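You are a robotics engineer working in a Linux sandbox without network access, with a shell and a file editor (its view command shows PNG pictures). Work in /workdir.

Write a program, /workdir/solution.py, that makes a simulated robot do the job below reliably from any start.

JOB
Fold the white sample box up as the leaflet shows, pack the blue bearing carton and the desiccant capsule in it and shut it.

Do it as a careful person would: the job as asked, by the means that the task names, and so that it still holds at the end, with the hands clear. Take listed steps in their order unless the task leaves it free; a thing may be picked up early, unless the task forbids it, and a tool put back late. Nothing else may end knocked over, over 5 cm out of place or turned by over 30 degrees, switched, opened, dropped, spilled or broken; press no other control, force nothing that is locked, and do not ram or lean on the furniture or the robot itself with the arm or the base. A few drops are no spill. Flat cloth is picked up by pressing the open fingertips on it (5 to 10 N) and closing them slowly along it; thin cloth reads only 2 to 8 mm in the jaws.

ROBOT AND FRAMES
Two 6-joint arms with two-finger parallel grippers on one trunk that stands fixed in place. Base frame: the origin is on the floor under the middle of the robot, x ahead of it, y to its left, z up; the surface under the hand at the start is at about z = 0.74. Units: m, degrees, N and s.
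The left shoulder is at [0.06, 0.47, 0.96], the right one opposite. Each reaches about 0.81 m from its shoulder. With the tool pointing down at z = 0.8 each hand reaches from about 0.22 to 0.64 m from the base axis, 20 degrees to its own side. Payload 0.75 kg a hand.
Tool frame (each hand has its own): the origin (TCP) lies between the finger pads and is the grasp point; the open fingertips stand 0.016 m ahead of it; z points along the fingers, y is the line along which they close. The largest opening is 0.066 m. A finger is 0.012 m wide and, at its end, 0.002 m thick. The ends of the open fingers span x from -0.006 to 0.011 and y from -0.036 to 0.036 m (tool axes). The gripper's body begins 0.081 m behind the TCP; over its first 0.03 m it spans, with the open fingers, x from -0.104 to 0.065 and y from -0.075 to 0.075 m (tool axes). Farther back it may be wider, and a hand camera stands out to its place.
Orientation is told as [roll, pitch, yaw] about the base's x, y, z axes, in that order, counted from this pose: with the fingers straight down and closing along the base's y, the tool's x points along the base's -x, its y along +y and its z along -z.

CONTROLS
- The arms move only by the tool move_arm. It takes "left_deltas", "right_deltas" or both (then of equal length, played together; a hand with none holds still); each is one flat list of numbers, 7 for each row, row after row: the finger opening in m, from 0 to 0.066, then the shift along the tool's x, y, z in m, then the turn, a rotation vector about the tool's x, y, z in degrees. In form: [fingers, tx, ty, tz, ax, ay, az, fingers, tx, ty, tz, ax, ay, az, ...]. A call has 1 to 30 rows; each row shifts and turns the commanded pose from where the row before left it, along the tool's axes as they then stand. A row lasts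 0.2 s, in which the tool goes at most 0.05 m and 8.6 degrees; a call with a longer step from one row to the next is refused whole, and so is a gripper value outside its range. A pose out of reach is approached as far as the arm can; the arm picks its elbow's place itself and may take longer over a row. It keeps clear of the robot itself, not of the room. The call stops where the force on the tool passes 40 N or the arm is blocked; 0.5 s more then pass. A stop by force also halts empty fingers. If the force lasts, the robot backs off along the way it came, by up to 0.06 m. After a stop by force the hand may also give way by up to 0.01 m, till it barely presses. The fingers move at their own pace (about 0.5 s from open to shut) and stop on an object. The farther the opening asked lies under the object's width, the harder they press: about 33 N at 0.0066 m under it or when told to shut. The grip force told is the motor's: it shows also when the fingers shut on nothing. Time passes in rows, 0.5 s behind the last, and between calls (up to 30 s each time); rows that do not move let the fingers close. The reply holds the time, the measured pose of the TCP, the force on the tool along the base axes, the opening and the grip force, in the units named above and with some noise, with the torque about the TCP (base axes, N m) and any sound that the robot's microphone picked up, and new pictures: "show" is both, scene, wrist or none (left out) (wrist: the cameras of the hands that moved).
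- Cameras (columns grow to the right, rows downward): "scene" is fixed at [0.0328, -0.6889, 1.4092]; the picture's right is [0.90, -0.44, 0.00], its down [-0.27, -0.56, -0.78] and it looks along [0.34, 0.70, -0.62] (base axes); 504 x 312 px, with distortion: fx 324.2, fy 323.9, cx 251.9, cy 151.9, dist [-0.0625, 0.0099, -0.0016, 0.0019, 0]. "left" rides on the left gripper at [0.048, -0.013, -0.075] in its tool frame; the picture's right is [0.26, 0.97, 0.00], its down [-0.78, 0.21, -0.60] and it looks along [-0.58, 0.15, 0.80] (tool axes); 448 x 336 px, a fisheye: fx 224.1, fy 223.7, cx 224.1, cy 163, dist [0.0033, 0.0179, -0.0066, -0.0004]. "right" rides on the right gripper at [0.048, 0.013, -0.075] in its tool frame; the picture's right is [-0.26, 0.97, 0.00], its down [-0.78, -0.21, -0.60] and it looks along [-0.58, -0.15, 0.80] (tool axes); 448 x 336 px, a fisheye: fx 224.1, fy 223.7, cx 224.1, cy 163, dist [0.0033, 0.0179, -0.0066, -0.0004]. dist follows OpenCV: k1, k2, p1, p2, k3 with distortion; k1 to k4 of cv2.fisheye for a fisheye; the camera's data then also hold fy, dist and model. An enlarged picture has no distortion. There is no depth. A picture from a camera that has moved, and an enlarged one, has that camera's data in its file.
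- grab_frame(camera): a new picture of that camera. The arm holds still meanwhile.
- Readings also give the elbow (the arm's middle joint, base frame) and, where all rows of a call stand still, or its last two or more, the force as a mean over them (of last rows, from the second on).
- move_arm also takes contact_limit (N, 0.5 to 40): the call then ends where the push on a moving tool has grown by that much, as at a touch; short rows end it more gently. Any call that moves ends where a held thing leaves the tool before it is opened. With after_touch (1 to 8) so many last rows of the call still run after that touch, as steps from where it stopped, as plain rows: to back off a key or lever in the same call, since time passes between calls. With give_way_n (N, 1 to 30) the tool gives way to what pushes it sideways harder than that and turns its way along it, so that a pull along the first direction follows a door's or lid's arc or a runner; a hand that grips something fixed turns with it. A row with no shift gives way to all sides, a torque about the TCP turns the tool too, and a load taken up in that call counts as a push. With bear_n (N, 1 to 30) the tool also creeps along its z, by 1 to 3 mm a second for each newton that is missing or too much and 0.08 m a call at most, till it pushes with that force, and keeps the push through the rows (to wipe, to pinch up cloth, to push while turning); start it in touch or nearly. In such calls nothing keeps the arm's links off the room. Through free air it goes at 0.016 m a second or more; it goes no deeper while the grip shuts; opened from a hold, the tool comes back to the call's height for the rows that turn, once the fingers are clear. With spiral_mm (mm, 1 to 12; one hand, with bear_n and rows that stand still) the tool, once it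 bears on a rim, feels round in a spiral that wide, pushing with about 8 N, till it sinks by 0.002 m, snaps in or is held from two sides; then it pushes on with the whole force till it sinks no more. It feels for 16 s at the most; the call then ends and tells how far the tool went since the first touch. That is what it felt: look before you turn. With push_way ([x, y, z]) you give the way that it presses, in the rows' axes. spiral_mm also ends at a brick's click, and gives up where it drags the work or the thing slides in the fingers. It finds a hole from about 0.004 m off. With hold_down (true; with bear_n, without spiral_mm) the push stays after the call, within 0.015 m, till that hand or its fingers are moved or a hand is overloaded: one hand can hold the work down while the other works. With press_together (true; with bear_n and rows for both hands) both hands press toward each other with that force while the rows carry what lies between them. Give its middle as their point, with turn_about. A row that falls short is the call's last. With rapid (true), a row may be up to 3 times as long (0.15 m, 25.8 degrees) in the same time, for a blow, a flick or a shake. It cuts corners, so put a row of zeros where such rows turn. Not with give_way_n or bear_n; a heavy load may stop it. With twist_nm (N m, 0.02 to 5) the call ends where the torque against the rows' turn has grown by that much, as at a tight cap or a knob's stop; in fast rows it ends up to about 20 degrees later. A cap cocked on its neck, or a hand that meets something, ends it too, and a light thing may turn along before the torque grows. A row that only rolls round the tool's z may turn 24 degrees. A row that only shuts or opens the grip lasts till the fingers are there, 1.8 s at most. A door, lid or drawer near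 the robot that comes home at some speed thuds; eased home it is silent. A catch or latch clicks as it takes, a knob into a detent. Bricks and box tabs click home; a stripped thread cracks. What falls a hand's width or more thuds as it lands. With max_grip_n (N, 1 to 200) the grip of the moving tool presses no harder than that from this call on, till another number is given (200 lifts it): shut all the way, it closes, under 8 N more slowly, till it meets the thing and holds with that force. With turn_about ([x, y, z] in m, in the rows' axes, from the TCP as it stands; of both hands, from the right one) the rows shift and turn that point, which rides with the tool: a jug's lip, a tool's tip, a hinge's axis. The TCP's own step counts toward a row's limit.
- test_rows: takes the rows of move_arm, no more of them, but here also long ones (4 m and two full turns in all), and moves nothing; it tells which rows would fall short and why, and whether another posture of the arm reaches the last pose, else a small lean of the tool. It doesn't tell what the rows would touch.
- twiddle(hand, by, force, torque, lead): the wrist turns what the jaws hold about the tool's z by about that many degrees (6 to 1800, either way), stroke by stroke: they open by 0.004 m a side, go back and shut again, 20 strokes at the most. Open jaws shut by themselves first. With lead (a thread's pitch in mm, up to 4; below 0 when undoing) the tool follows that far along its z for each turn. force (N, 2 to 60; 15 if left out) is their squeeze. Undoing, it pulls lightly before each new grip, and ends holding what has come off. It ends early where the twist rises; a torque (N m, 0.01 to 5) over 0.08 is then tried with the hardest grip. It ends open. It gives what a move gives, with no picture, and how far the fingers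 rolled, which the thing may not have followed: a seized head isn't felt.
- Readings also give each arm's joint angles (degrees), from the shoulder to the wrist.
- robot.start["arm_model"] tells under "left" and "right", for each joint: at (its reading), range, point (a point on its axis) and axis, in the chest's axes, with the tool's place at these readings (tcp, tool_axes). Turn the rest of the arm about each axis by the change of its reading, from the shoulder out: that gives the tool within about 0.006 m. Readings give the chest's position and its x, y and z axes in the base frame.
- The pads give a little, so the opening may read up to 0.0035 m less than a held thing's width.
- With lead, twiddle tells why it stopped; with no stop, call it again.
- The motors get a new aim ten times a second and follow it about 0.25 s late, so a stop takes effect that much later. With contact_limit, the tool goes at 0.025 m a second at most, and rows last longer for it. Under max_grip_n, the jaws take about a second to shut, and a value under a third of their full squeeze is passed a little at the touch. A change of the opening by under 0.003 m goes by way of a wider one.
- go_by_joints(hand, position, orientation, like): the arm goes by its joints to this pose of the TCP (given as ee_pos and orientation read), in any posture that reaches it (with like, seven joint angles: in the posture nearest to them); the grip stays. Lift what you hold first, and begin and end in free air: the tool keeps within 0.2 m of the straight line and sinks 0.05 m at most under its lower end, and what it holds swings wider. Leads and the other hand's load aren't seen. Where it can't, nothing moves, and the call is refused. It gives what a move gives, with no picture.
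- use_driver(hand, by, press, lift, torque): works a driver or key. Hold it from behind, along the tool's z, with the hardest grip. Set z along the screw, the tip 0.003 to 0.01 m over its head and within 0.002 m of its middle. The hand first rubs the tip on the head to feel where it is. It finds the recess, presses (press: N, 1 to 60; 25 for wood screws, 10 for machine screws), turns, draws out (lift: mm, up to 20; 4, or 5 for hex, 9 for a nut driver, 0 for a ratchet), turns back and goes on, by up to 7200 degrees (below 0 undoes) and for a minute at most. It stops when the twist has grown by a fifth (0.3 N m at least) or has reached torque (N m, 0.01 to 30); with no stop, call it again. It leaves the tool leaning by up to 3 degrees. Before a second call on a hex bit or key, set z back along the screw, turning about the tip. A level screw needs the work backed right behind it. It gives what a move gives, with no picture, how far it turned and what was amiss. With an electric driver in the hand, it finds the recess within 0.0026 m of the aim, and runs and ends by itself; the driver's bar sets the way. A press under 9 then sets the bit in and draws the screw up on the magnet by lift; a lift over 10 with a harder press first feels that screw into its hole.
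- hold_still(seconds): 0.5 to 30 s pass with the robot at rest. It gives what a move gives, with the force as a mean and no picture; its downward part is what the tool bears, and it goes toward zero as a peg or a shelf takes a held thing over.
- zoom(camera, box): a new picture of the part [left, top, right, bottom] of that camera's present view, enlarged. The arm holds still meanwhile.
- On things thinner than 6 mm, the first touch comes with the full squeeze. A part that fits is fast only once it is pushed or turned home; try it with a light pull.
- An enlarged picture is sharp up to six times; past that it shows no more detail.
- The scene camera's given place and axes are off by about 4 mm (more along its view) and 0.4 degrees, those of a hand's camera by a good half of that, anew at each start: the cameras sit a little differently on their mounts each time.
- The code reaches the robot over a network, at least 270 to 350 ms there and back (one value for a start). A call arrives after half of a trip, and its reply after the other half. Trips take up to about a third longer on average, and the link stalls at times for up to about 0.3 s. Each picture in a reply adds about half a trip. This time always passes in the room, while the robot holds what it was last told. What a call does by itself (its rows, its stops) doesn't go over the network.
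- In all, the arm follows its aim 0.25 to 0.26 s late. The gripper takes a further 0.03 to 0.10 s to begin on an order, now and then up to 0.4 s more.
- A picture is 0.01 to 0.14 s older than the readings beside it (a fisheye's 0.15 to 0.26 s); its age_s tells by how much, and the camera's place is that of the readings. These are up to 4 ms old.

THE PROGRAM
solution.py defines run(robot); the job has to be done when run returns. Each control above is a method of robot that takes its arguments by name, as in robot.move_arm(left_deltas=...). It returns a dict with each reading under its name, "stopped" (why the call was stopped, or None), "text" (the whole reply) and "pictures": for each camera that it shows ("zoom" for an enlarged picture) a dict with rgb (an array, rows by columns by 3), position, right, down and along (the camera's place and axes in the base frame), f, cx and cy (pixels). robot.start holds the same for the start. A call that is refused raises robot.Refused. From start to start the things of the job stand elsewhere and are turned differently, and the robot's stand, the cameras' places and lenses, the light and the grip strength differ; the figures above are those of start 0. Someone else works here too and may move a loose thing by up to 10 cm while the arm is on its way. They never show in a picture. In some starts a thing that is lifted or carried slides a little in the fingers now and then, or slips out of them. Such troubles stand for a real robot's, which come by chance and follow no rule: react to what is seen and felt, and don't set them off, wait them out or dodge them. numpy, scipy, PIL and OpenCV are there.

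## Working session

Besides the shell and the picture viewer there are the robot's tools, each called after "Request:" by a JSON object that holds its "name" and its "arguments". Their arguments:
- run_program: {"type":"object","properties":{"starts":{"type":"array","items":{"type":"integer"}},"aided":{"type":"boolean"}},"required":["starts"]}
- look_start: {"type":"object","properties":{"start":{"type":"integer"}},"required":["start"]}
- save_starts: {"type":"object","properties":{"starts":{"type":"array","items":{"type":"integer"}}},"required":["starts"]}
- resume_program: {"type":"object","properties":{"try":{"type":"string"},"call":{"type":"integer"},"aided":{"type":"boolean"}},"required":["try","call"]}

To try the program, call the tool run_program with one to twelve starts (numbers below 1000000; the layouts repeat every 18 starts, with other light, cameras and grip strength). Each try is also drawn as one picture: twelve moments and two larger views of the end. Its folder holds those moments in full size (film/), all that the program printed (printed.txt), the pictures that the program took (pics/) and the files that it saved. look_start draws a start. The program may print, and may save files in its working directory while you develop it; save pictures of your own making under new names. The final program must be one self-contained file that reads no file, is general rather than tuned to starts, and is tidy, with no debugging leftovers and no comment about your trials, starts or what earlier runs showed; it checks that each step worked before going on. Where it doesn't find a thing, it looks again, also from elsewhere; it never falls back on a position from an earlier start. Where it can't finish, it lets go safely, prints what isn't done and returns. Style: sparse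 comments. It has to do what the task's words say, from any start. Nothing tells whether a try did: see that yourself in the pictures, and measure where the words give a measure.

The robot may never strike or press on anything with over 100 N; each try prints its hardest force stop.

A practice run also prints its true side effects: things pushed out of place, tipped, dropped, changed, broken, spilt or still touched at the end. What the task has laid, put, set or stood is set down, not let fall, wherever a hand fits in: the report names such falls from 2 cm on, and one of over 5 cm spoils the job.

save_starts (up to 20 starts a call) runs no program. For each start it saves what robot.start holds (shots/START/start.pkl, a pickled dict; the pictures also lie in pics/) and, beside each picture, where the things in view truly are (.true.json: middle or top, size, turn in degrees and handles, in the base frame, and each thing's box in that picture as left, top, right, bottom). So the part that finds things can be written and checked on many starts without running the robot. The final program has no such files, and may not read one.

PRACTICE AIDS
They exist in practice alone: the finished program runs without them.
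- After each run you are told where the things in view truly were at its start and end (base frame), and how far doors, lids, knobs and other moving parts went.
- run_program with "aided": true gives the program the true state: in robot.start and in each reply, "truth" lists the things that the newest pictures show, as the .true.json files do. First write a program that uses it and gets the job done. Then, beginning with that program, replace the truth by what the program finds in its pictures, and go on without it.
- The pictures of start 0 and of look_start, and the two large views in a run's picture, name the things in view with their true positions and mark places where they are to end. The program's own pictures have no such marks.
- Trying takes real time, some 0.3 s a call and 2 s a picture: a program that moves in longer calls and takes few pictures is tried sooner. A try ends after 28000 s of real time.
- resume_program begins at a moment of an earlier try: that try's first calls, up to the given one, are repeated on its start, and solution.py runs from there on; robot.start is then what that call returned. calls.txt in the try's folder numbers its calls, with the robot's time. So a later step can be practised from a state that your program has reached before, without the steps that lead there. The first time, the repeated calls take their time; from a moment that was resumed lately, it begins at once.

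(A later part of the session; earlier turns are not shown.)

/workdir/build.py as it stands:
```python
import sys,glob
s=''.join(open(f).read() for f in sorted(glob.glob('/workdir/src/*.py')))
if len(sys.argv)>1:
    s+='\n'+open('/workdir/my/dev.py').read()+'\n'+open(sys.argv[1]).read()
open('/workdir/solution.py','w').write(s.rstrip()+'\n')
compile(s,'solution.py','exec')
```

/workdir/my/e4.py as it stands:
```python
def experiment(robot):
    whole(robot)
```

```bash
cd /workdir; cat src/60_job.py
```

```text
# ---------------------------------------------------------------- the job

SIDES = {"far": 1, "near": -1}
OWN_SIDE = {"left": 1, "right": -1}
SIDE_HINGE, SIDE_WIDTH = 76.5, 48.7
HOLD = 14.0


def arc(first, last, step=15.0):
    return np.linspace(first, last, int(np.ceil(abs(last - first) / step)) + 1)


def cos(a):
    return np.cos(a * DEG)


def sin(a):
    return np.sin(a * DEG)


class Folder:
    """The moves that fold the box."""

    def __init__(self, robot):
        self.rig = Rig(robot)
        self.box = None

    def at(self, p, R, gap=0.0, finger=None, force=(0, 0, 0)):
        """A pose in the box frame (mm). With finger, p is for the fingertip that lies toward that direction."""
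        p = vec(*p)
        if finger is not None:
            p = p - R[:, 1] * np.sign(R[:, 1] @ finger) * gap / 2
        if p[2] - abs(R[2, 1]) * gap / 2 < -2:
            raise Trouble("a fingertip would be under the table")
        return Pose(self.box.at(*p), self.box.R @ R, gap * MM, self.box.R @ vec(*force))

    def move(self, hand, path, **how):
        return self.rig.move(**how, **{hand: path})

    def go(self, hand, pose, height=90):
        """Up, across and down to a pose, with the fingertips at least that many mm over the table on the way."""
        here = self.rig.arms[hand].goal.but(force=np.zeros(3))
        near = np.linalg.norm((here.p - pose.p)[:2]) < 0.03 and np.linalg.norm(rotvec(here.R @ pose.R.T)) < 20 * DEG
        z = max(TABLE + height * MM * (not near), min(here.p[2], pose.p[2]))
        rise, over = [q.shifted(EZ * max(0, z - q.p[2])) for q in (here, pose)]
        arm = self.rig.arms[hand]
        midway = rise.toward(over, 0.5).but(R=forward(hand, (arm.joints(rise) + arm.joints(over)) / 2)[1])
        self.move(hand, [here, rise, midway, over, pose], free=True)

    def stand_by(self, hand):
        s = OWN_SIDE[hand]
        self.go(hand, Pose((0.3, s * 0.27, TABLE + 0.2), aim(0), OPEN))

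    def hold(self, hand, pose):
        """Comes down on the box with shut fingers and presses it on the table."""
        touch, here = pose.but(force=np.zeros(3)), self.rig.arms[hand].goal
        if np.linalg.norm(here.p - pose.p) < 0.03:
            self.move(hand, [here.but(force=np.zeros(3)).shifted(EZ * 0.008), touch.shifted(EZ * 0.01)], step=10)
        else:
            self.go(hand, touch.shifted(EZ * 0.015))
        self.move(hand, [touch, pose], step=5)

    def drag(self, x, y, yaw, check):
        """Slides the blank with a finger of each hand pressed on it, till the one that trails has come far enough."""
        start, goal = vec(self.box.x, self.box.y, self.box.yaw), vec(x, y, yaw * DEG)
        back = -105 if self.box.x > 0.33 else -60

        def fingers(t, z=3, force=0.0):
            box = Box(*start + (goal - start) * t)
            left, right = box.at(0, 140, z), box.at(0, back, z)
            out = (left - SHOULDER["left"])[:2]
            lean = unit(out) * np.interp(np.linalg.norm(out), [0.55, 0.75], [18, 48])
            return {"left": Pose(left, aim(90, *lean), 0, -EZ * force), "right": Pose(right, aim(0, 0, 15), 0, -EZ * force)}

        for hand, pose in fingers(0, 18).items():
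            self.go(hand, pose)
        check()
        self.rig.move(step=5, **{h: [fingers(0)[h], fingers(0, force=7)[h]] for h in HANDS})
        began = {h: arm.pose.p for h, arm in self.rig.arms.items()}
        ways = {h: fingers(1)[h].p - fingers(0)[h].p for h in HANDS}
        longest = max(map(np.linalg.norm, ways.values()))
        sent = come = 0.0
        while (1 - come) * longest > 0.002 and (sent - come) * longest < 0.035:
            stages = [fingers(t, force=7) for t in np.linspace(sent, sent + 1 - come, 5)[1:]]
            self.rig.move(step=7, turn=3, rest=1, **{h: [stage[h] for stage in stages] for h in HANDS})
            sent += 1 - come
            come = min((self.rig.arms[h].pose.p - began[h]) @ way / (way @ way)
                       for h, way in ways.items() if np.linalg.norm(way) > longest / 2)
        eased = {h: arm.goal.but(p=np.r_[arm.pose.p[:2], arm.goal.p[2]]) for h, arm in self.rig.arms.items()}
        self.rig.move(step=10, **{h: [p, p.but(force=np.zeros(3)).shifted(EZ * 0.03)] for h, p in eased.items()})
        self.box.x, self.box.y, self.box.yaw = goal

    def pull(self, x, y, yaw):
        """Slides the box by its rolled front wall."""
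        def pose(z, gap):
            return self.at((0, 78.2, z), aim(0), gap)

        self.go("left", pose(62, 36), height=70)
        self.move("left", [pose(22, 36), pose(22, 0)], step=12, rest=1)
        self.box.x, self.box.y, self.box.yaw = x, y, yaw * DEG
        self.move("left", pose(23, 0), step=12, turn=3, rest=1)
        self.move("left", [pose(23, 30), pose(66, 30)], step=12)

    def beside(self, s, x, y, z, lean=6, push=0.0, lift=0.0, gap=66, away=1):
        """The right hand with its outer finger at a side wall, pushing inward and lifting."""
        return self.at((s * x, y, z), aim(-90, -s * lean, away), gap, s * EX, (-s * push, 0, lift))

    def brace(self, s, y, push=0.0):
        return self.at((-s * 22, y, 3), aim(0, 0, -40), force=(s * push, 0, -HOLD))

    def crease_side(self, side):
        """Lifts the far edge of the blank by friction, with the card behind that side's crease held down."""
        y, edge = -5, SIDE_HINGE + SIDE_WIDTH
        if side == "far":
            hinge, top, push, step = SIDE_HINGE, 40, 10, 3
            held = lambda force: self.brace(1, 25, force / 2)
        else:
            hinge, top, push, step = -SIDE_HINGE, 31, 7, 6
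            held = lambda force: self.at((-106, 20, 3), aim(0, -12, -20), force=(force / 3, 0, -12))

        def pose(x, z, push=0.0, lift=0.0):
            return self.beside(1, x, y, z, push=push, lift=lift)

        def on_edge(a, push):
            r = edge - hinge
            return pose(hinge + r * cos(a) - 0.6, max(0, r * sin(a) - 2), push * cos(a), 100 / r - push * sin(a))

        self.go("right", pose(edge + 6, 15), height=70)
        self.hold("left", held(0))
        self.move("right", [pose(edge + 6, 0), pose(edge + 6, 0, 0, -1.5), pose(edge, 0, 3, -1.5)], step=5)
        ramp = np.linspace(3, push, 4)
        self.rig.move(right=[pose(edge, 0, f, -3) for f in ramp], left=[held(f) for f in ramp])
        self.move("right", [on_edge(a, push) for a in arc(2, top, 7)], step=step)
        self.note("hooked")
        self.rig.move(right=[on_edge(a, 2) for a in arc(top, 6, 7)] + [pose(edge + 8, 22), pose(edge + 8, 40)],
                      left=held(0), step=10)
        self.move("left", held(0).but(force=np.zeros(3)).shifted(EZ * 0.025), step=5)

    def raise_side(self, side):
        """Pushes a side wall far past upright, twice: a crease keeps only about half of its bend."""
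        s, y, start = SIDES[side], -5, min(self.box.angles[side], 72)

        def on_edge(a, push, clear=0.0):
            below = np.clip(SIDE_WIDTH * sin(a) - 2, 0, 7 + a / 18)
            return self.beside(s, SIDE_HINGE + SIDE_WIDTH * cos(a) - below * 0.2 + clear, y,
                               SIDE_WIDTH * sin(a) - below, push=push * cos(a / 2), lift=push / 3)

        def on_face(a, push):
            return self.beside(s, SIDE_HINGE + 41 * cos(a) + 1.4 * sin(a), y, 1.4 + 41 * sin(a) - 1.4 * cos(a),
                               np.interp(a, [120, 160], [12, 6]), push * sin(a), push * cos(a), 30,
                               np.interp(a, [120, 150], [8, 15]))

        self.go("right", on_edge(start, 0, 8), height=70)
        self.hold("left", self.brace(s, 25))
        self.move("right", [on_edge(start, 3)] + [on_edge(a, 4) for a in arc(start + 4, 76)], step=5)
        self.note("72")
        for top, push in ((150, 8), (160, 13)):
            press = [on_face(135 + (top - 135) * t, 3 + (push - 3) * t) for t in np.linspace(0, 1, int(push * 0.7))[1:]]
            self.move("right", [on_face(a, 3) for a in arc(85, 135)] + press, step=8, rest=1)
            self.note("over")
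            self.move("right", [on_face(a, 0) for a in arc(130, 65, 22)], step=12)
        self.move("right", self.beside(s, 105, y, 70, 10, gap=30))
        self.box.angles[side] = 85

    def fold_ear(self, hand, side, end):
        """Sweeps an ear round its crease, nearly onto its side wall, with the outer one of the open fingers."""
        s, e = SIDES[side], 1 if end == "front" else -1
        a = self.box.angles[side]
        up, inward = vec(s * cos(a), 0, sin(a)), vec(-s * sin(a), 0, cos(a))

        def pose(b, clear=5.0, z=29):
            along, ahead = e * EY * cos(b) + inward * sin(b), unit((inward * cos(b) - e * EY * sin(b)) * vec(1, 1, 0))
            p = vec(s * SIDE_HINGE, e * 78.2, 1.4) + along * 39
            p = p + up * (z - p[2]) / up[2] - ahead * clear
            return self.at(p, aim(90 * e, -s * np.interp(b, [0, 130], [8, -3]), -(16 + 7 * s) if e > 0 else 22), 40, s * EX, ahead * (b > 0))

        start = min(self.box.angles[f"{side} {end} ear"], 45)
        self.go(hand, pose(start, 11 + 20 * cos(a)), height=75)
        self.move(hand, [pose(b) for b in arc(start + 10, 160)], step=8, rest=1)
        self.note("ear over")
        back = [pose(b).but(force=np.zeros(3)) for b in arc(135, 55, 20)]
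        self.move(hand, back + [back[-1].shifted(EZ * 0.055)], step=15)
        self.box.angles[f"{side} {end} ear"] = 80

    def straighten_side(self, hand, side, y):
        s, a = SIDES[side], self.box.angles[side]

        def pose(x, push=0.0):
            return self.at((s * x, y, 32), aim(90 * np.sign(y), -s * 6, -(16 + 7 * s) * np.sign(y)), 45, s * EX, (-s * push, 0, 0))

        clear = SIDE_HINGE + SIDE_WIDTH * cos(a) + 9
        self.go(hand, pose(clear), height=75)
        self.move(hand, [pose(81, 2)], step=8, rest=1)
        self.move(hand, [pose(clear - 6), pose(clear - 6).shifted(EZ * 0.05)], step=12)

    def prise(self, end):
        """Lifts an end of the blank by friction on its cut edge, till it stays high enough for a finger to get under."""
        hand, e, edge, r, push, top, tilt = (("left", 1, 185.9, 52, 7, 60, 0) if end == "front" else
                                             ("right", -1, 324.7, 200, 4.5, 38, 1))

        def pose(y, z, push=0.0, lift=0.0, a=0):
            return self.at((0, e * (edge + y), z), aim(0, 0, -e * (10 + a * tilt)), 66, e * EY, (0, -e * push, lift))

        self.go(hand, pose(7, 15), height=75)
        self.move(hand, [pose(7, 0), pose(7, 0, 0, -1.5), pose(0, 0, 3, -1.5)], step=5)
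        lifting = [pose(r * cos(a) - r, r * sin(a) - 1.5, push * (1 - a / 105), 50 / r, a) for a in arc(top / 4, top, top / 4)]
        self.move(hand, [pose(0, 0, 4, -1 - push), pose(0, 0, push, -1 - push), pose(0, 3, push)] + lifting, step=4, turn=3)
        self.note("prised")
        self.move(hand, [pose(r * cos(a) - r + out, r * sin(a), a=top) for a, out in ((top * 0.65, 5), (top * 0.55, 35))], step=8)

    def scoop(self, e, x, y, z, force=(0, 0, 0), yaw=0):
        """An open hand laid low at one end of the box, so that its lower finger is a ramp; y counts outward."""
        return self.at((x, e * y, z), aim(yaw, 0, -54 * e), 66, e * EY, vec(*force) * (1, e, 1))

    def swung(self, e, hinge, a, r, force=0.0):
        return self.scoop(e, 0, hinge + r * cos(a), 1.4 + r * sin(a), (0, -force * sin(a), force * cos(a)))

    def raise_front(self):
        self.go("left", self.scoop(1, 0, 212, 12), height=25)
        self.move("left", [self.scoop(1, 0, y, z, (0, -f, f / 2)) for y, z, f in
                           ((205, 2, 0), (174, 2, 0), (168, 11, 1), (155, 20, 2))], step=5)
        self.note("under")
        self.move("left", [self.swung(1, 81.6, a, 60, 2) for a in arc(28, 94)], step=8)
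        self.note("90")
        self.move("left", [self.swung(1, 81.6, a, r) for a, r in ((60, 62), (35, 70), (18, 125), (25, 140))], step=15)
        self.box.angles["front"] = 45

    def on(self, panel, p, gap, angles=None, yaw=0, slant=0, force=(0, 0, 0)):
        """The jaws round a panel from the lid's free end; p in mm on the flat blank, the creases at those angles."""
        R, t = self.box.copy(angles).frames()[panel]
        return Pose(t + R @ vec(*p) * MM, R @ rz(slant * DEG) @ aim(yaw, 0, 90), gap * MM, R @ vec(*force))

    def raise_back(self):
        def held(back, lid, gap=0, y=-268, pull=0.0):
            return self.on("lid", (0, y, 0), gap, {"back": back, "lid": lid}, force=(0, -pull, 0))

        self.go("right", self.scoop(-1, 0, 350, 12), height=25)
        self.move("right", [self.scoop(-1, 0, 300, 12), self.swung(-1, 81.6, 15, 200), self.swung(-1, 81.6, 30, 187)], step=12)
        self.note("under")
        self.move("right", [held(15, 22, 30), held(15, 22)], step=12, rest=1)
        self.note("pinched")
        self.move("right", [held(a, np.interp(a, [15, 60], [22, 4]), pull=3) for a in arc(25, 92)], step=15, rest=1)
        self.note("90")
        self.move("right", [held(a, 4) for a in arc(80, 40)] + [held(40, 4, 45), held(40, 4, 45, -345)], step=20)
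        self.box.angles.update(back=40, lid=5)

    def fold_wing(self, side):
        """Takes a wing by its corner and turns it as far as the finger on its inside allows."""
        s, wing, start = SIDES[side], side + " wing", self.box.angles[side + " wing"]
        slant = 15 + 5 * s

        def held(a, gap=0, out=0):
            return self.on(wing, (s * (100 + out * sin(slant)), -250 - out * cos(slant), 0), gap, {wing: a}, 90 + 90 * s, slant * s)

        self.go("right", held(start, 50, 45), height=200)
        self.move("right", [held(start, 50), held(start)], step=15, rest=1)
        self.note("gripped")
        self.move("right", [held(a) for a in arc(start + 10, 122 + slant)], step=10, rest=1)
        self.note("over")
        self.move("right", [held(a) for a in arc(120, 65)] + [held(65, 20), held(65, 20, 45)], step=15)
        self.box.angles[wing] = 68

    def flatten_wing(self, side):
        """With one finger behind the lid, wipes the wing inward with the other and pinches it flat."""
        s, wing = SIDES[side], side + " wing"

        def pose(a, y=-250, clear=0.0, shut=False):
            behind = np.interp(a, [45, 90, 135, 180], [12, 11, 7.5, 1.4]) + clear
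            x, z = vec(71.9, 0) + 29 * vec(cos(a), sin(a)) + behind * vec(sin(a), -cos(a))
            gap = max(z, 4) + 2
            return self.on("lid", (s * x, y, gap / 2 - 2), 0 if shut else gap, force=(-2 * s * sin(a) * (not clear), 0, 0))

        start = self.box.angles[wing]
        self.go("right", pose(start, -295, 10).but(gap=0.05), height=150)
        self.move("right", [pose(start, clear=10).but(gap=0.05), pose(start, clear=5)], step=15)
        self.note("beside")
        self.move("right", [pose(a) for a in arc(start + 10, 160)] + [pose(175, shut=True)], step=6, rest=3)
        self.note("flat")
        self.move("right", [pose(a, clear=2) for a in arc(150, 70, 20)] + [pose(70, -295, 5)], step=15)
        self.box.angles[wing] = 90

    def fold_flap(self):
        def held(a, gap=0, out=0):
            lowered = {n: self.box.angles[n] * np.interp(a, [0, 100], [1, 0.6]) for n in ("back", "lid")}
            return self.on("flap", (0, -297 - out, 0), gap, lowered | {"flap": a})

        start = self.box.angles["flap"]
        self.go("right", held(start, 50, 45), height=200)
        self.move("right", [held(start, 50), held(start)], step=15, rest=1)
        self.move("right", [held(a) for a in arc(start + 10, 115)], step=12, rest=1)
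        self.note("flap")
        self.move("right", [held(a) for a in arc(100, 50)] + [held(50, 30), held(50, 30, 55)], step=15)
        self.box.angles["flap"] = 55

    def roll_front(self):
        """Folds the wall's top and the inner wall down with one finger while the other keeps the front wall upright."""
        foot, bent = vec(81.6, 1.4), self.box.angles["top"] + self.box.angles["inner"]

        def way(a):
            return vec(cos(a), sin(a))

        def on_inner(wall, heading, r, clear=0.0):
            top = wall + np.interp(heading - wall, [0, 30, 65, 115, 170], [0, 12, 40, 85, 85])
            return foot + 49.1 * way(wall) + 6.7 * way(top) + r * way(heading) + (1.4 + clear) * way(heading - 90)

        def by_inner(wall, clear=0.0):
            tip = on_inner(wall, wall + np.interp(bent, [25, 60], [0, 60]), 28, clear)
            return self.at((0, *(tip + 26 * way(-58))), aim(0, 0, -58), 52, force=(0, -1, 0))

        def by_front(wall, gap=66):
            tip = foot + 36 * way(wall) + 1.4 * way(wall - 90)
            return self.at((0, *(tip - gap / 2 * way(-56))), aim(0, 0, -56), gap, force=(0, -1.5, 0))

        def jaws(heading, r, lean, wall, inward, down):
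            """One fingertip on the inner wall, r mm from its crease; the other just outside the front wall."""
            tip = on_inner(wall, heading, r)
            outer = way(min(wall, 88) - 90)
            gap = min(66, ((foot - tip) @ outer + 1.4) / (way(-lean) @ outer))
            return self.at((0, *(tip + way(-lean) * gap / 2)), aim(0, 0, -lean), gap, force=(0, -inward, -down))

        start = max(self.box.angles["front"], 42)
        if bent < 55:
            self.go("left", by_inner(start).shifted(self.box.R @ vec(0, 55, 5 + bent / 4) * MM), height=75)
            self.move("left", [by_inner(start, 8)] + [by_inner(a) for a in arc(start, 90)], step=10)
            path = [jaws(130, 36, 55, 92, 2.3, 2.8), jaws(150, 40, 48, 92, 1.6, 2.8), jaws(148, 26, 48, 90, 1, 3),
                    jaws(148, 12, 48, 90, 1, 5)]
        else:
            self.go("left", by_front(start - 12).shifted(self.box.R @ vec(0, 55, 28) * MM), height=75)
            self.move("left", [by_front(a) for a in arc(start - 12, 88)], step=10)
            path = [by_front(88, gap) for gap in (56, 46, 38)]
        # Pressed close to the two creases, the card bends at the upper one; pressed far out, at the inner one.
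        self.move("left", path + [jaws(165, 12, 46, 90, 1, 8), jaws(190, 12, 42, 90, 1, 9)], step=3.5, turn=3)
        self.note("top")
        self.move("left", [jaws(182, 28, 30, 88, 1, 3), jaws(185, 42, 20, 88, 1, 3), jaws(203, 42, 12, 88, 1, 3),
                           jaws(222, 42, 5, 89, 0, 3), jaws(240, 43, 0, 90, 0, 3)], step=4, turn=3)
        self.note("down")

    def pinch_front(self):
        """Squeezes the inner wall home by its lower edge, then works it down till its tabs click in their slots."""
        def pose(gap, z, down=0.0):
            return self.at((0, 83.5 - max(gap, 10) / 2, z), aim(0), gap, force=(0, 0, -down))

        for down in (3, 7, 0):
            self.move("left", [pose(29, 5, down)] * 3 + [pose(gap, 6) for gap in (24, 20, 15, 0)], step=4, rest=2)
            self.note("pinched")
            if self.rig.left.gap < 0.012:
                break
        else:
            self.move("left", [self.at((0, 72, z), aim(0), 66) for z in (10, 10, 10, 60)], step=10)
            self.box.angles.update(front=52, top=45, inner=45)
            raise Trouble("the inner wall does not come home")
        for down in (16, 20, 20):
            self.move("left", [pose(13, 6), pose(13, 19), pose(13, 17)] + [pose(0, 17)] * 3 + [pose(0, 17, down)] * 3
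                      + [pose(7, 17, 10)] * 3, step=5)
            self.note(f"worked down {self.rig.clicks}")
            if self.rig.clicks >= 2:
                break
        self.move("left", [self.at((0, 78, z), aim(0), 26) for z in (10, 66)], step=15)
        self.box.angles.update(front=90, top=80, inner=100)

    def seat_tabs(self):
        def pose(z, force=0.0):
            return self.at((0, 76.5, z), aim(90), force=(0, 0, -force))

        self.go("left", pose(62), height=66)
        self.move("left", [pose(53)] + [pose(52, f) for f in arc(3, 18, 2.5)], step=4, rest=1)
        self.note("seated")
        self.move("left", [pose(52), pose(70)], step=10)
        self.box.angles.update(top=90, inner=90)

    def behind_lid(self, back, lid, u, force=(0, 0)):
        """The right hand's upper finger on the outside of the lid, u mm from its crease; the lower one behind the box."""
        def way(a):
            return vec(-cos(a), sin(a))

        tip = vec(-81.6, 1.4) + 49.1 * way(back) + u * way(back + lid) + 1.4 * way(back + lid - 90)
        lean = min(54, np.arccos(np.clip((tip[0] + 84.5) / 62, 0, 1)) / DEG)
        return self.at((0, *(tip - 31 * vec(cos(lean), sin(lean)))), aim(0, 0, lean), 62, force=(0, *force))

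    def pushing_lid(self, back, lid, u, more=0.0):
        force = (110 / u if lid > 25 else 110 / (u + 49)) + more
        return self.behind_lid(back, lid, u, force * vec(sin(back + lid), cos(back + lid)))

    def lower_lid(self):
        back, lid = self.box.angles["back"], self.box.angles["lid"]
        self.hold("left", self.at((0, 77, 52), aim(0, 0, -40), force=(0, -1, -10)))
        self.go("right", self.behind_lid(back - 8, lid, 195), height=200)
        rising = [self.pushing_lid(back + (90 - back) * t, lid + max(22 - lid, 0) * t, u)
                  for t, u in ((0.18, 125), (0.5, 100), (0.74, 75), (1, 55))]
        self.move("right", [self.behind_lid(back - 5, lid, 140)] + rising, step=12)
        self.move("right", [self.pushing_lid(90, a, 52) for a in arc(max(lid, 22), 42, 10)], step=5, turn=3, rest=1)
        self.box.angles.update(back=90, lid=42)

    def tuck_flap(self):
        """A fingertip on the flap's face bends it in and goes down with it, while the right hand lowers the lid."""
        def on_flap(lid, flap, clear=0.0):
            R, t = self.box.copy({"back": 90, "lid": lid, "flap": flap}).frames()["flap"]
            push = 0 if clear else np.interp(flap, [50, 110], [0.5, 3])
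            return Pose(t + R @ vec(0, -310, -3.5 - clear) * MM, self.box.R @ aim(0, 0, -45), 0, R @ EZ * push)

        lean = aim(0, 0, -45)
        self.move("left", [self.at((0, 77, 54), lean), self.at((0, 105, 75), lean), self.at((0, 105, 165), lean),
                           on_flap(42, 52, 14)], step=20)
        stages = ((43, 55, 0), (46, 75, 0), (51, 92, 1), (58, 101, 2), (67, 103, 3))
        self.rig.move(left=[on_flap(lid, flap) for lid, flap, _ in stages],
                      right=[self.pushing_lid(90, lid + 1, 52, more) for lid, _, more in stages], step=4, turn=2)
        self.note("pushed")
        self.rig.move(left=[on_flap(74, 101), on_flap(79, 98)],
                      right=[self.pushing_lid(90, a, 52, 4) for a in (76, 83)], step=3, turn=2, rest=1)
        self.note("in")
        self.move("left", [self.at((0, 90, 64), lean), self.at((0, 95, 100), lean)], step=6)
        self.box.angles.update(lid=88, flap=90)
        self.note("left away")

    def press_lid(self):
        """One finger presses the lid down till the other meets the top of the front wall."""
        def pose(z, force=0.0):
            return self.at((0, 61, z), aim(0), 32, force=(0, 0, -force))

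        self.move("left", [pose(100), pose(75, 1), pose(52, 5)], step=5, rest=2)
        self.note("pressed")
        here = self.rig.right.goal.but(force=np.zeros(3))
        self.move("right", [here.shifted(self.box.R @ vec(0, -0.02, 0.02)), here.shifted(self.box.R @ vec(0, -0.05, 0.08))], step=10)
        self.note("right away")
        self.move("left", [pose(60), pose(110)], step=6)
        self.note("released")
```

```bash
cd /workdir; cat src/40_robot.py src/20_model.py
```

```text
# ---------------------------------------------------------------- moving the arms

PLAY = vec(0.08, 0.7, 0.45, 0.15, 0.25, 0.22) * DEG
SAG = vec(0, 1.1, 0.4, 0.25, 0.2, -0.05) * DEG
STIFFNESS = vec(45, 230, 200, 12, 37, 10)


class Pose:
    """Where the point between the fingertips is to be, the tool's axes, the opening and the push (N)."""

    def __init__(self, p, R, gap, force=(0, 0, 0)):
        self.p, self.R, self.gap, self.force = np.array(p, float), R, gap, np.array(force, float)

    def but(self, **changes):
        return Pose(**(vars(self) | changes))

    def shifted(self, d):
        return self.but(p=self.p + d)

    def toward(self, other, t):
        return Pose(self.p + (other.p - self.p) * t, rotation(rotvec(other.R @ self.R.T) * t) @ self.R,
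                    other.gap, self.force + (other.force - self.force) * t)


class Arm:
    """Turns true poses into rows, allowing for the readings' offsets and the joints' play and softness."""

    def __init__(self, hand, calibration, reply):
        self.hand, self.calibration = hand, calibration
        self.read(reply)
        self.sag = SAG.copy()

    def read(self, reply):
        h = self.hand
        R = Rot.from_euler("xyz", reply[h + "_orientation"], degrees=True).as_matrix() @ DOWN
        self.q, self.readings = inverse(h, np.array(reply[h + "_ee_pos"]), R), reply[h + "_joint angles"]
        self.gap, self.force = reply[h + "_finger_gap"], np.array(reply[h + "_ft_force"])

    def resync(self, commanded):
        self.commanded = commanded
        self.lag = np.zeros(6)
        self.wanted = self.q
        self.goal = self.pose

    @property
    def pose(self):
        p, R = forward(self.hand, self.q + self.calibration.offsets(self.hand))[:2]
        return Pose(p + R @ TIP, R, self.gap)

    def joints(self, pose):
        return inverse(self.hand, pose.p - pose.R @ TIP, pose.R) - self.calibration.offsets(self.hand)

    def reaches(self, pose):
        return in_range(self.joints(pose))

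    def row(self, pose):
        q = self.joints(pose)
        self.lag = np.clip(self.lag + 3 * (q - self.wanted), -PLAY, PLAY)
        _, _, axes, points = forward(self.hand, q)
        give = np.cross(axes, pose.p - points) @ pose.force / STIFFNESS
        p, R = forward(self.hand, q + self.lag - self.sag + give)[:2]
        p0, R0 = self.commanded
        shift, turn = R0.T @ (p - p0), rotvec(R0.T @ R)
        scale = min(1.0, 0.048 / (np.linalg.norm(shift) + 1e-9), 8.4 * DEG / (np.linalg.norm(turn) + 1e-9))
        shift, turn = shift * scale, turn * scale
        self.commanded, self.wanted, self.goal = (p0 + R0 @ shift, R0 @ rotation(turn)), q, pose
        return [float(v) for v in (np.clip(pose.gap, 0, OPEN), *shift, *turn / DEG)]

    def learn(self):
        """After a move through free air: takes up a share of what the joints fell short by."""
        self.sag += 0.4 * np.clip(self.q - self.wanted, -0.6 * DEG, 0.6 * DEG)


class Rig:
    def __init__(self, robot):
        self.robot = robot
        self.calibration = Calibration()
        self.arms = {h: Arm(h, self.calibration, robot.start) for h in HANDS}
        self.left, self.right = self.arms["left"], self.arms["right"]
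        self.clicks = 0
        self.anchor()

    def anchor(self):
        """Commands the poses that the arms stand in; at the start and after a stop it is not known what they aim at."""
        for h, arm in self.arms.items():
            p, R = forward(h, arm.q - arm.sag)[:2]
            try:
                self.take(self.robot.go_by_joints(hand=h, position=p.tolist(), like=list(arm.readings),
                                                  orientation=Rot.from_matrix(R @ DOWN).as_euler("xyz", degrees=True).tolist()))
            except self.robot.Refused:
                p, R = forward(h, arm.q)[:2]
            arm.resync((p, R))

    def take(self, reply):
        self.clicks += str(reply.get("heard")).count("click")
        for arm in self.arms.values():
            arm.read(reply)
        return reply

    def move(self, step=30.0, turn=7.0, rest=0, free=False, grip=None, carrying=False, **paths):
        """Takes each named hand through its poses, by at most step mm and turn degrees a row."""
        paths = {h: path if isinstance(path, list) else [path] for h, path in paths.items()}
        plan, last = [], {h: self.arms[h].goal for h in paths}
        for k in range(max(map(len, paths.values()))):
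            legs = {h: (last[h], path[min(k, len(path) - 1)]) for h, path in paths.items()}
            n = int(np.ceil(max(max(np.linalg.norm(b.p - a.p) / MM / step, np.linalg.norm(b.force - a.force) / 4,
                                    np.linalg.norm(rotvec(b.R @ a.R.T)) / DEG / turn, 0.5)
                                for a, b in legs.values()) - 1e-6))
            plan += [{h: a.toward(b, (i + 1) / n) for h, (a, b) in legs.items()} for i in range(n)]
            last = plan[-1]
        plan += [last] * rest
        for poses in plan:
            for h, pose in poses.items():
                if not self.arms[h].reaches(pose):
                    raise Trouble(f"the {h} hand cannot reach {pose.p.round(3)}")
        while plan:
            plan = plan[self.play(plan[:30], grip, carrying):]
        if free:
            for h in paths:
                self.arms[h].learn()

    def play(self, plan, grip, carrying):
        """One call to the robot; gives the number of rows that were done."""
        goals = {h: arm.goal for h, arm in self.arms.items()}
        call = {h + "_deltas": sum((self.arms[h].row(poses[h]) for poses in plan), []) for h in plan[0]}
        reply = self.take(self.robot.move_arm(**call, **({"max_grip_n": grip} if grip else {})))
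        stopped = reply["stopped"]
        if stopped:
            self.anchor()
            if carrying or "left the tool" not in stopped:
                raise Trouble(stopped)
            # Card that eases off the fingers counts as a lost hold, and the stop takes the push off both hands.
            row = re.search(r"row (\d+)", stopped)
            done = int(np.clip(int(row[1]), 1, len(plan))) if row else len(plan)
            self.move(step=5, **(goals | plan[done - 1]))
            return done
        for h in plan[0]:
            if f"{h} hand out of reach" in reply["text"]:
                self.anchor()
                raise Trouble(f"the {h} hand fell short")
        return len(plan)

    def view(self, camera, window=None):
        """A new picture, or an enlarged part of it, with its camera where the calibration puts it."""
        if window is None:
            view = View(self.robot.grab_frame(camera=camera)["pictures"][camera])
        else:
            view = View(self.robot.zoom(camera=camera, box=[int(v) for v in window])["pictures"]["zoom"])
        if camera in HANDS:
            view.hand, view.q = camera, self.arms[camera].q
        view.arms = [part for h, arm in self.arms.items()
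                     for part in arm_parts(h, arm.q + self.calibration.offsets(h), arm.gap)]
        view.clear = unhidden(self.calibration.place(view))
        return view

# ---------------------------------------------------------------- the blank
# Box frame: origin on the table under the middle of the floor panel, y toward the rolled front wall,
# x toward the "far" side wall. Outlines are in mm, anticlockwise.

HALF = 1.4 * MM


def mirrored(points):
    return [(-x, y) for x, y in points[::-1]]


def both_halves(points):
    return points + mirrored(points)


def make_panels():
    """name: (parent, point on the hinge, hinge axis, outline)"""
    panels = {
        "floor": (None, (0, 0), (1, 0), both_halves([(76.5, -81.6), (76.5, 81.6)])),
        "front": ("floor", (0, 81.6), (1, 0), both_halves([(76.5, 81.6), (77.8, 87.7), (77.8, 131.7), (73.6, 131.7)])),
        "top": ("front", (0, 130.7), (1, 0), both_halves([(73.6, 131.7), (73.5, 137.4)])),
        "inner": ("top", (0, 137.4), (1, 0), both_halves(
            [(73.5, 137.4), (70.7, 185.9), (59.7, 185.9), (57.5, 188.9), (26.6, 188.9), (24.2, 185.9)])),
        "back": ("floor", (0, -81.6), (-1, 0), both_halves([(72.4, -131.2), (76.2, -131.2), (76.2, -81.6)])),
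        "lid": ("back", (0, -130.7), (-1, 0), both_halves(
            [(67, -284.6), (72.4, -284.6), (72.4, -277.5), (72.4, -137.5), (72.4, -131.2)])),
        "flap": ("lid", (0, -283.6), (-1, 0), both_halves([(55.1, -324.7), (67, -284.6)])),
    }
    for side, s in (("far", 1), ("near", -1)):
        flip = list if s > 0 else mirrored
        panels[side] = ("floor", (76.5 * s, 0), (0, -s), flip(
            [(76.5, -79), (80.2, -79), (123.3, -79), (125.2, -79), (125.2, 79), (123.3, 79), (80.2, 79), (76.5, 79)]))
        panels[side + " front ear"] = (side, (0, 78.2), (1, 0), flip(
            [(80.2, 79), (123.3, 79), (123.3, 119.5), (113.4, 139.3), (80.2, 139.3)]))
        panels[side + " back ear"] = (side, (0, -78.2), (-1, 0), flip(
            [(80.2, -134.2), (113.3, -134.2), (123.3, -114.3), (123.3, -79), (80.2, -79)]))
        panels[side + " wing"] = ("lid", (71.9 * s, 0), (0, -s), flip(
            [(72.4, -277.5), (112.6, -261), (112.6, -181.8), (104.9, -166.2), (96.7, -153.5), (88, -144),
             (80, -138.7), (72.4, -137.5)]))
    return {name: (parent, vec(*pivot, 0) * MM, vec(*axis, 0), np.array(outline) * MM)
            for name, (parent, pivot, axis, outline) in panels.items()}


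PANELS = make_panels()
NAMES = list(PANELS)
HINGES = NAMES[1:]
SLOTS = [np.array([(a, 73.7), (a, 78.7), (b, 78.7), (b, 73.7)]) * MM for a, b in ((23.5, 60.6), (-60.6, -23.5))]


def within(outline, p):
    return cv2.pointPolygonTest((outline / MM).astype(np.float32), (float(p[0] / MM), float(p[1] / MM)), False) > 0


def sample_edges(step=4 * MM):
    """Points along all outlines: panel, place, outward normal, and the panel across a crease (-1 at a cut)."""
    found = []
    for k, name in enumerate(NAMES):
        for outline in [PANELS[name][3]] + (SLOTS if name == "floor" else []):
            for a, b in zip(outline, np.roll(outline, -1, 0)):
                length = np.linalg.norm(b - a)
                if length < 7 * MM:
                    continue
                along = (b - a) / length
                out = vec(along[1], -along[0])
                n = max(1, int((length - 3 * MM) / step))
                for s in (np.arange(n) + 0.5) / n * (length - 3 * MM) + 1.5 * MM:
                    p = a + s * along
                    across = [j for j, m in enumerate(NAMES) if j != k and within(PANELS[m][3], p + out * 0.6 * MM)]
                    found.append((k, [*p, 0], [*out, 0], across[0] if across else -1))
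    return [np.array(column) for column in zip(*found)]


EDGE_PANEL, EDGE_POINT, EDGE_OUT, EDGE_ACROSS = sample_edges()


class Box:
    """Place of the box on the table and the angle of each crease (degrees)."""

    def __init__(self, x=0.0, y=0.0, yaw=0.0, angles=None):
        self.x, self.y, self.yaw = x, y, yaw
        self.angles = dict.fromkeys(HINGES, 0.0) | (angles or {})

    def copy(self, angles=None):
        return Box(self.x, self.y, self.yaw, self.angles | (angles or {}))

    @property
    def R(self):
        return rz(self.yaw)

    @property
    def rolled(self):
        return self.angles["front"] > 75 and self.angles["top"] + self.angles["inner"] > 160

    def at(self, x, y, z):
        """A point given in mm in the box frame, in the base frame."""
        return vec(self.x, self.y, TABLE) + self.R @ vec(x, y, z) * MM

    def local(self, p):
        return self.R.T @ (p - vec(self.x, self.y, TABLE)) / MM

    def frames(self):
        """For each panel, what carries a point of the flat blank's mid-plane to the base frame."""
        frames = {"floor": (self.R, vec(self.x, self.y, TABLE + HALF))}
        for name in HINGES:
            parent, pivot, axis, _ = PANELS[name]
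            R, t = frames[parent]
            turn = rotation(axis * self.angles[name] * DEG)
            frames[name] = (R @ turn, t + R @ (pivot - turn @ pivot))
        return frames
```

```bash
cd /workdir; python3 build.py my/e4.py && wc -l solution.py
```

```text
2052 solution.py
```

Request:
{"name": "run_program", "arguments": {"starts": [4,13], "aided": true}}

```text
start 4: the program ran to its end; ended at 853 s after 348 calls; force stops 1, the hardest at 40 N; side effects: none; picture: runs/089_start4/film.png
truly, at the start (base frame, m): white sample box middle [0.359, -0.254, 0.741], turned 152.0 degrees; blue bearing carton middle [0.365, 0.045, 0.75], turned -134.0 degrees; white sample box inside top [0.358, -0.256, 0.743], turned 152.0 degrees; desiccant capsule middle [0.511, 0.024, 0.75], turned -44.0 degrees; white sample box back wall middle [0.309, -0.348, 0.741], turned to -0.0 degrees (shut 90.0, open 0.0); white sample box left back ear middle [0.398, -0.395, 0.741], turned to 0.0 degrees (shut 90.0, open 0.0); white sample box lid middle [0.261, -0.437, 0.741], turned to 0.0 degrees (shut 90.0, open 0.0); white sample box left lid wing middle [0.34, -0.483, 0.741], turned to 0.0 degrees (shut 90.0, open 0.0); white sample box left side middle [0.448, -0.302, 0.741], turned to -0.0 degrees (shut 90.0, open 0.0); white sample box right front ear middle [0.32, -0.112, 0.741], turned to -0.0 degrees (shut 90.0, open 0.0); white sample box right back ear middle [0.22, -0.3, 0.741], turned to 0.0 degrees (shut 90.0, open 0.0); white sample box right lid wing middle [0.18, -0.397, 0.741], turned to 0.0 degrees (shut 90.0, open 0.0); white sample box right side middle [0.27, -0.207, 0.741], turned to -0.0 degrees (shut 90.0, open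 0.0); white sample box inner wall middle [0.435, -0.112, 0.741], turned to 0.0 degrees (shut 90.0, open 0.0); white sample box wall top middle [0.422, -0.136, 0.741], turned to -0.0 degrees (shut 90.0, open 0.0); white sample box lid flap middle [0.216, -0.522, 0.741], turned to 0.0 degrees (shut 90.0, open 0.0)
truly, at the end (base frame, m): white sample box middle [0.348, -0.055, 0.741], turned -179.0 degrees; blue bearing carton middle [0.433, 0.187, 0.75], turned -91.0 degrees; white sample box inside top [0.348, -0.057, 0.743], turned -179.0 degrees; desiccant capsule middle [0.523, 0.188, 0.75], turned -54.0 degrees; white sample box inner wall middle [0.347, 0.041, 0.802], turned to 74.7 degrees (shut 90.0, open 0.0); white sample box wall top middle [0.346, 0.058, 0.783], turned to 13.8 degrees (shut 90.0, open 0.0); white sample box right front ear middle [0.298, 0.023, 0.768], turned to 89.0 degrees (shut 90.0, open 0.0); white sample box right back ear middle [0.255, -0.157, 0.765], turned to -35.9 degrees (shut 90.0, open 0.0); white sample box front wall middle [0.347, 0.041, 0.761], turned to 51.6 degrees (shut 90.0, open 0.0); white sample box right side middle [0.27, -0.057, 0.766], turned to 86.2 degrees (shut 90.0, open 0.0); white sample box right lid wing middle [0.26, -0.267, 0.742], turned to 1.0 degrees (shut 90.0, open 0.0); white sample box left front ear middle [0.398, 0.027, 0.77], turned to 82.1 degrees (shut 90.0, open 0.0); white sample box back wall middle [0.349, -0.162, 0.742], turned to 0.0 degrees (shut 90.0, open 0.0); white sample box lid middle [0.351, -0.263, 0.742], turned to -0.0 degrees (shut 90.0, open 0.0); white sample box left back ear middle [0.437, -0.159, 0.765], turned to -17.8 degrees (shut 90.0, open 0.0); white sample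 box left side middle [0.428, -0.054, 0.766], turned to 82.5 degrees (shut 90.0, open 0.0)
truly, parts that move: white sample box back wall turns from 90 (shut) to 0 (open) degrees: -0 at the start, -0 to 8.4 on the way, 0 at the end; white sample box left back ear turns from 90 (shut) to 0 (open) degrees: 0 at the start, -30.3 to 0.2 on the way, -17.8 at the end; white sample box lid turns from 90 (shut) to 0 (open) degrees: 0 at the start, -0.6 to 3.5 on the way, -0 at the end; white sample box left lid wing turns from 90 (shut) to 0 (open) degrees: 0 at the start, 0 to 0.3 on the way, 0.2 at the end; white sample box left side turns from 90 (shut) to 0 (open) degrees: -0 at the start, -0.1 to 148.1 on the way, 82.5 at the end; white sample box right front ear turns from 90 (shut) to 0 (open) degrees: -0 at the start, -74.5 to 169.9 on the way, 89 at the end; white sample box right back ear turns from 90 (shut) to 0 (open) degrees: 0 at the start, -74.4 to 0.8 on the way, -35.9 at the end; white sample box right lid wing turns from 90 (shut) to 0 (open) degrees: 0 at the start, 0 to 1.4 on the way, 1 at the end
trying to crease the far side: stopped in row 14 (left hand): the force on the tool passed its limit at 40 N (the readings are from after the stop); the commanded pose is now the measured one
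trying to roll the front wall till its tabs click: the inner wall does not come home
trying to roll the front wall till its tabs click: the inner wall does not come home
trying to roll the front wall till its tabs click: the inner wall does not come home
trying to roll the front wall till its tabs click: the inner wall does not come home
achieve:1628 < front_rolled:1815 < whole:2048 < experiment:2052 < run:1958 Unfinished('roll the front wall till its tabs click')

start 13: the program ran to its end; ended at 768 s after 323 calls; force stops 0; side effects: none; picture: runs/089_start13/film.png
truly, at the start (base frame, m): white sample box middle [0.436, -0.171, 0.741], turned 146.0 degrees; blue bearing carton middle [0.316, 0.087, 0.75], turned -97.0 degrees; white sample box inside top [0.435, -0.172, 0.743], turned 146.0 degrees; desiccant capsule middle [0.398, 0.146, 0.75], turned -26.0 degrees; white sample box back wall middle [0.376, -0.259, 0.741], turned to -0.0 degrees (shut 90.0, open 0.0); white sample box right back ear middle [0.293, -0.203, 0.741], turned to 0.0 degrees (shut 90.0, open 0.0); white sample box right side middle [0.352, -0.115, 0.741], turned to -0.0 degrees (shut 90.0, open 0.0); white sample box left back ear middle [0.461, -0.315, 0.741], turned to 0.0 degrees (shut 90.0, open 0.0); white sample box left side middle [0.52, -0.227, 0.741], turned to -0.0 degrees (shut 90.0, open 0.0); white sample box lid middle [0.32, -0.343, 0.741], turned to 0.0 degrees (shut 90.0, open 0.0); white sample box front wall middle [0.495, -0.083, 0.741], turned to -0.0 degrees (shut 90.0, open 0.0); white sample box right lid wing middle [0.243, -0.295, 0.741], turned to 0.0 degrees (shut 90.0, open 0.0); white sample box left lid wing middle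 [0.394, -0.396, 0.741], turned to 0.0 degrees (shut 90.0, open 0.0); white sample box wall top middle [0.511, -0.06, 0.741], turned to -0.0 degrees (shut 90.0, open 0.0); white sample box right front ear middle [0.412, -0.026, 0.741], turned to -0.0 degrees (shut 90.0, open 0.0); white sample box left front ear middle [0.58, -0.138, 0.741], turned to -0.0 degrees (shut 90.0, open 0.0)
truly, at the end (base frame, m): white sample box middle [0.329, -0.06, 0.741], turned -179.0 degrees; blue bearing carton middle [0.516, 0.193, 0.75], turned -89.0 degrees; white sample box inside top [0.329, -0.062, 0.743], turned -179.0 degrees; desiccant capsule middle [0.429, 0.192, 0.75], turned -16.0 degrees; white sample box inner wall middle [0.327, 0.037, 0.802], turned to 77.3 degrees (shut 90.0, open 0.0); white sample box wall top middle [0.327, 0.054, 0.783], turned to 9.8 degrees (shut 90.0, open 0.0); white sample box right front ear middle [0.278, 0.018, 0.768], turned to 88.8 degrees (shut 90.0, open 0.0); white sample box right back ear middle [0.237, -0.162, 0.765], turned to -34.4 degrees (shut 90.0, open 0.0); white sample box front wall middle [0.327, 0.037, 0.761], turned to 51.5 degrees (shut 90.0, open 0.0); white sample box left front ear middle [0.378, 0.022, 0.769], turned to 84.2 degrees (shut 90.0, open 0.0); white sample box back wall middle [0.331, -0.166, 0.742], turned to 0.0 degrees (shut 90.0, open 0.0); white sample box right side middle [0.251, -0.061, 0.766], turned to 85.6 degrees (shut 90.0, open 0.0); white sample box right lid wing middle [0.242, -0.272, 0.742], turned to 1.0 degrees (shut 90.0, open 0.0); white sample box lid middle [0.333, -0.267, 0.742], turned to -0.0 degrees (shut 90.0, open 0.0); white sample box left back ear middle [0.422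, -0.161, 0.765], turned to -26.9 degrees (shut 90.0, open 0.0); white sample box left side middle [0.408, -0.058, 0.766], turned to 84.1 degrees (shut 90.0, open 0.0)
truly, parts that move: white sample box back wall turns from 90 (shut) to 0 (open) degrees: -0 at the start, -0 to 8.4 on the way, 0 at the end; white sample box right back ear turns from 90 (shut) to 0 (open) degrees: 0 at the start, -69.7 to 0.2 on the way, -34.4 at the end; white sample box right side turns from 90 (shut) to 0 (open) degrees: -0 at the start, -0.1 to 159.1 on the way, 85.6 at the end; white sample box left back ear turns from 90 (shut) to 0 (open) degrees: 0 at the start, -36.1 to 0.2 on the way, -26.9 at the end; white sample box left side turns from 90 (shut) to 0 (open) degrees: -0 at the start, -0.1 to 149.4 on the way, 84.1 at the end; white sample box lid turns from 90 (shut) to 0 (open) degrees: 0 at the start, -0.4 to 3.5 on the way, -0 at the end; white sample box front wall turns from 90 (shut) to 0 (open) degrees: -0 at the start, -0.1 to 90 on the way, 51.5 at the end; white sample box right lid wing turns from 90 (shut) to 0 (open) degrees: 0 at the start, 0 to 1.4 on the way, 1 at the end
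trying to roll the front wall till its tabs click: the inner wall does not come home
trying to roll the front wall till its tabs click: the inner wall does not come home
trying to roll the front wall till its tabs click: the inner wall does not come home
trying to roll the front wall till its tabs click: the inner wall does not come home
achieve:1628 < front_rolled:1815 < whole:2048 < experiment:2052 < run:1958 Unfinished('roll the front wall till its tabs click')
```

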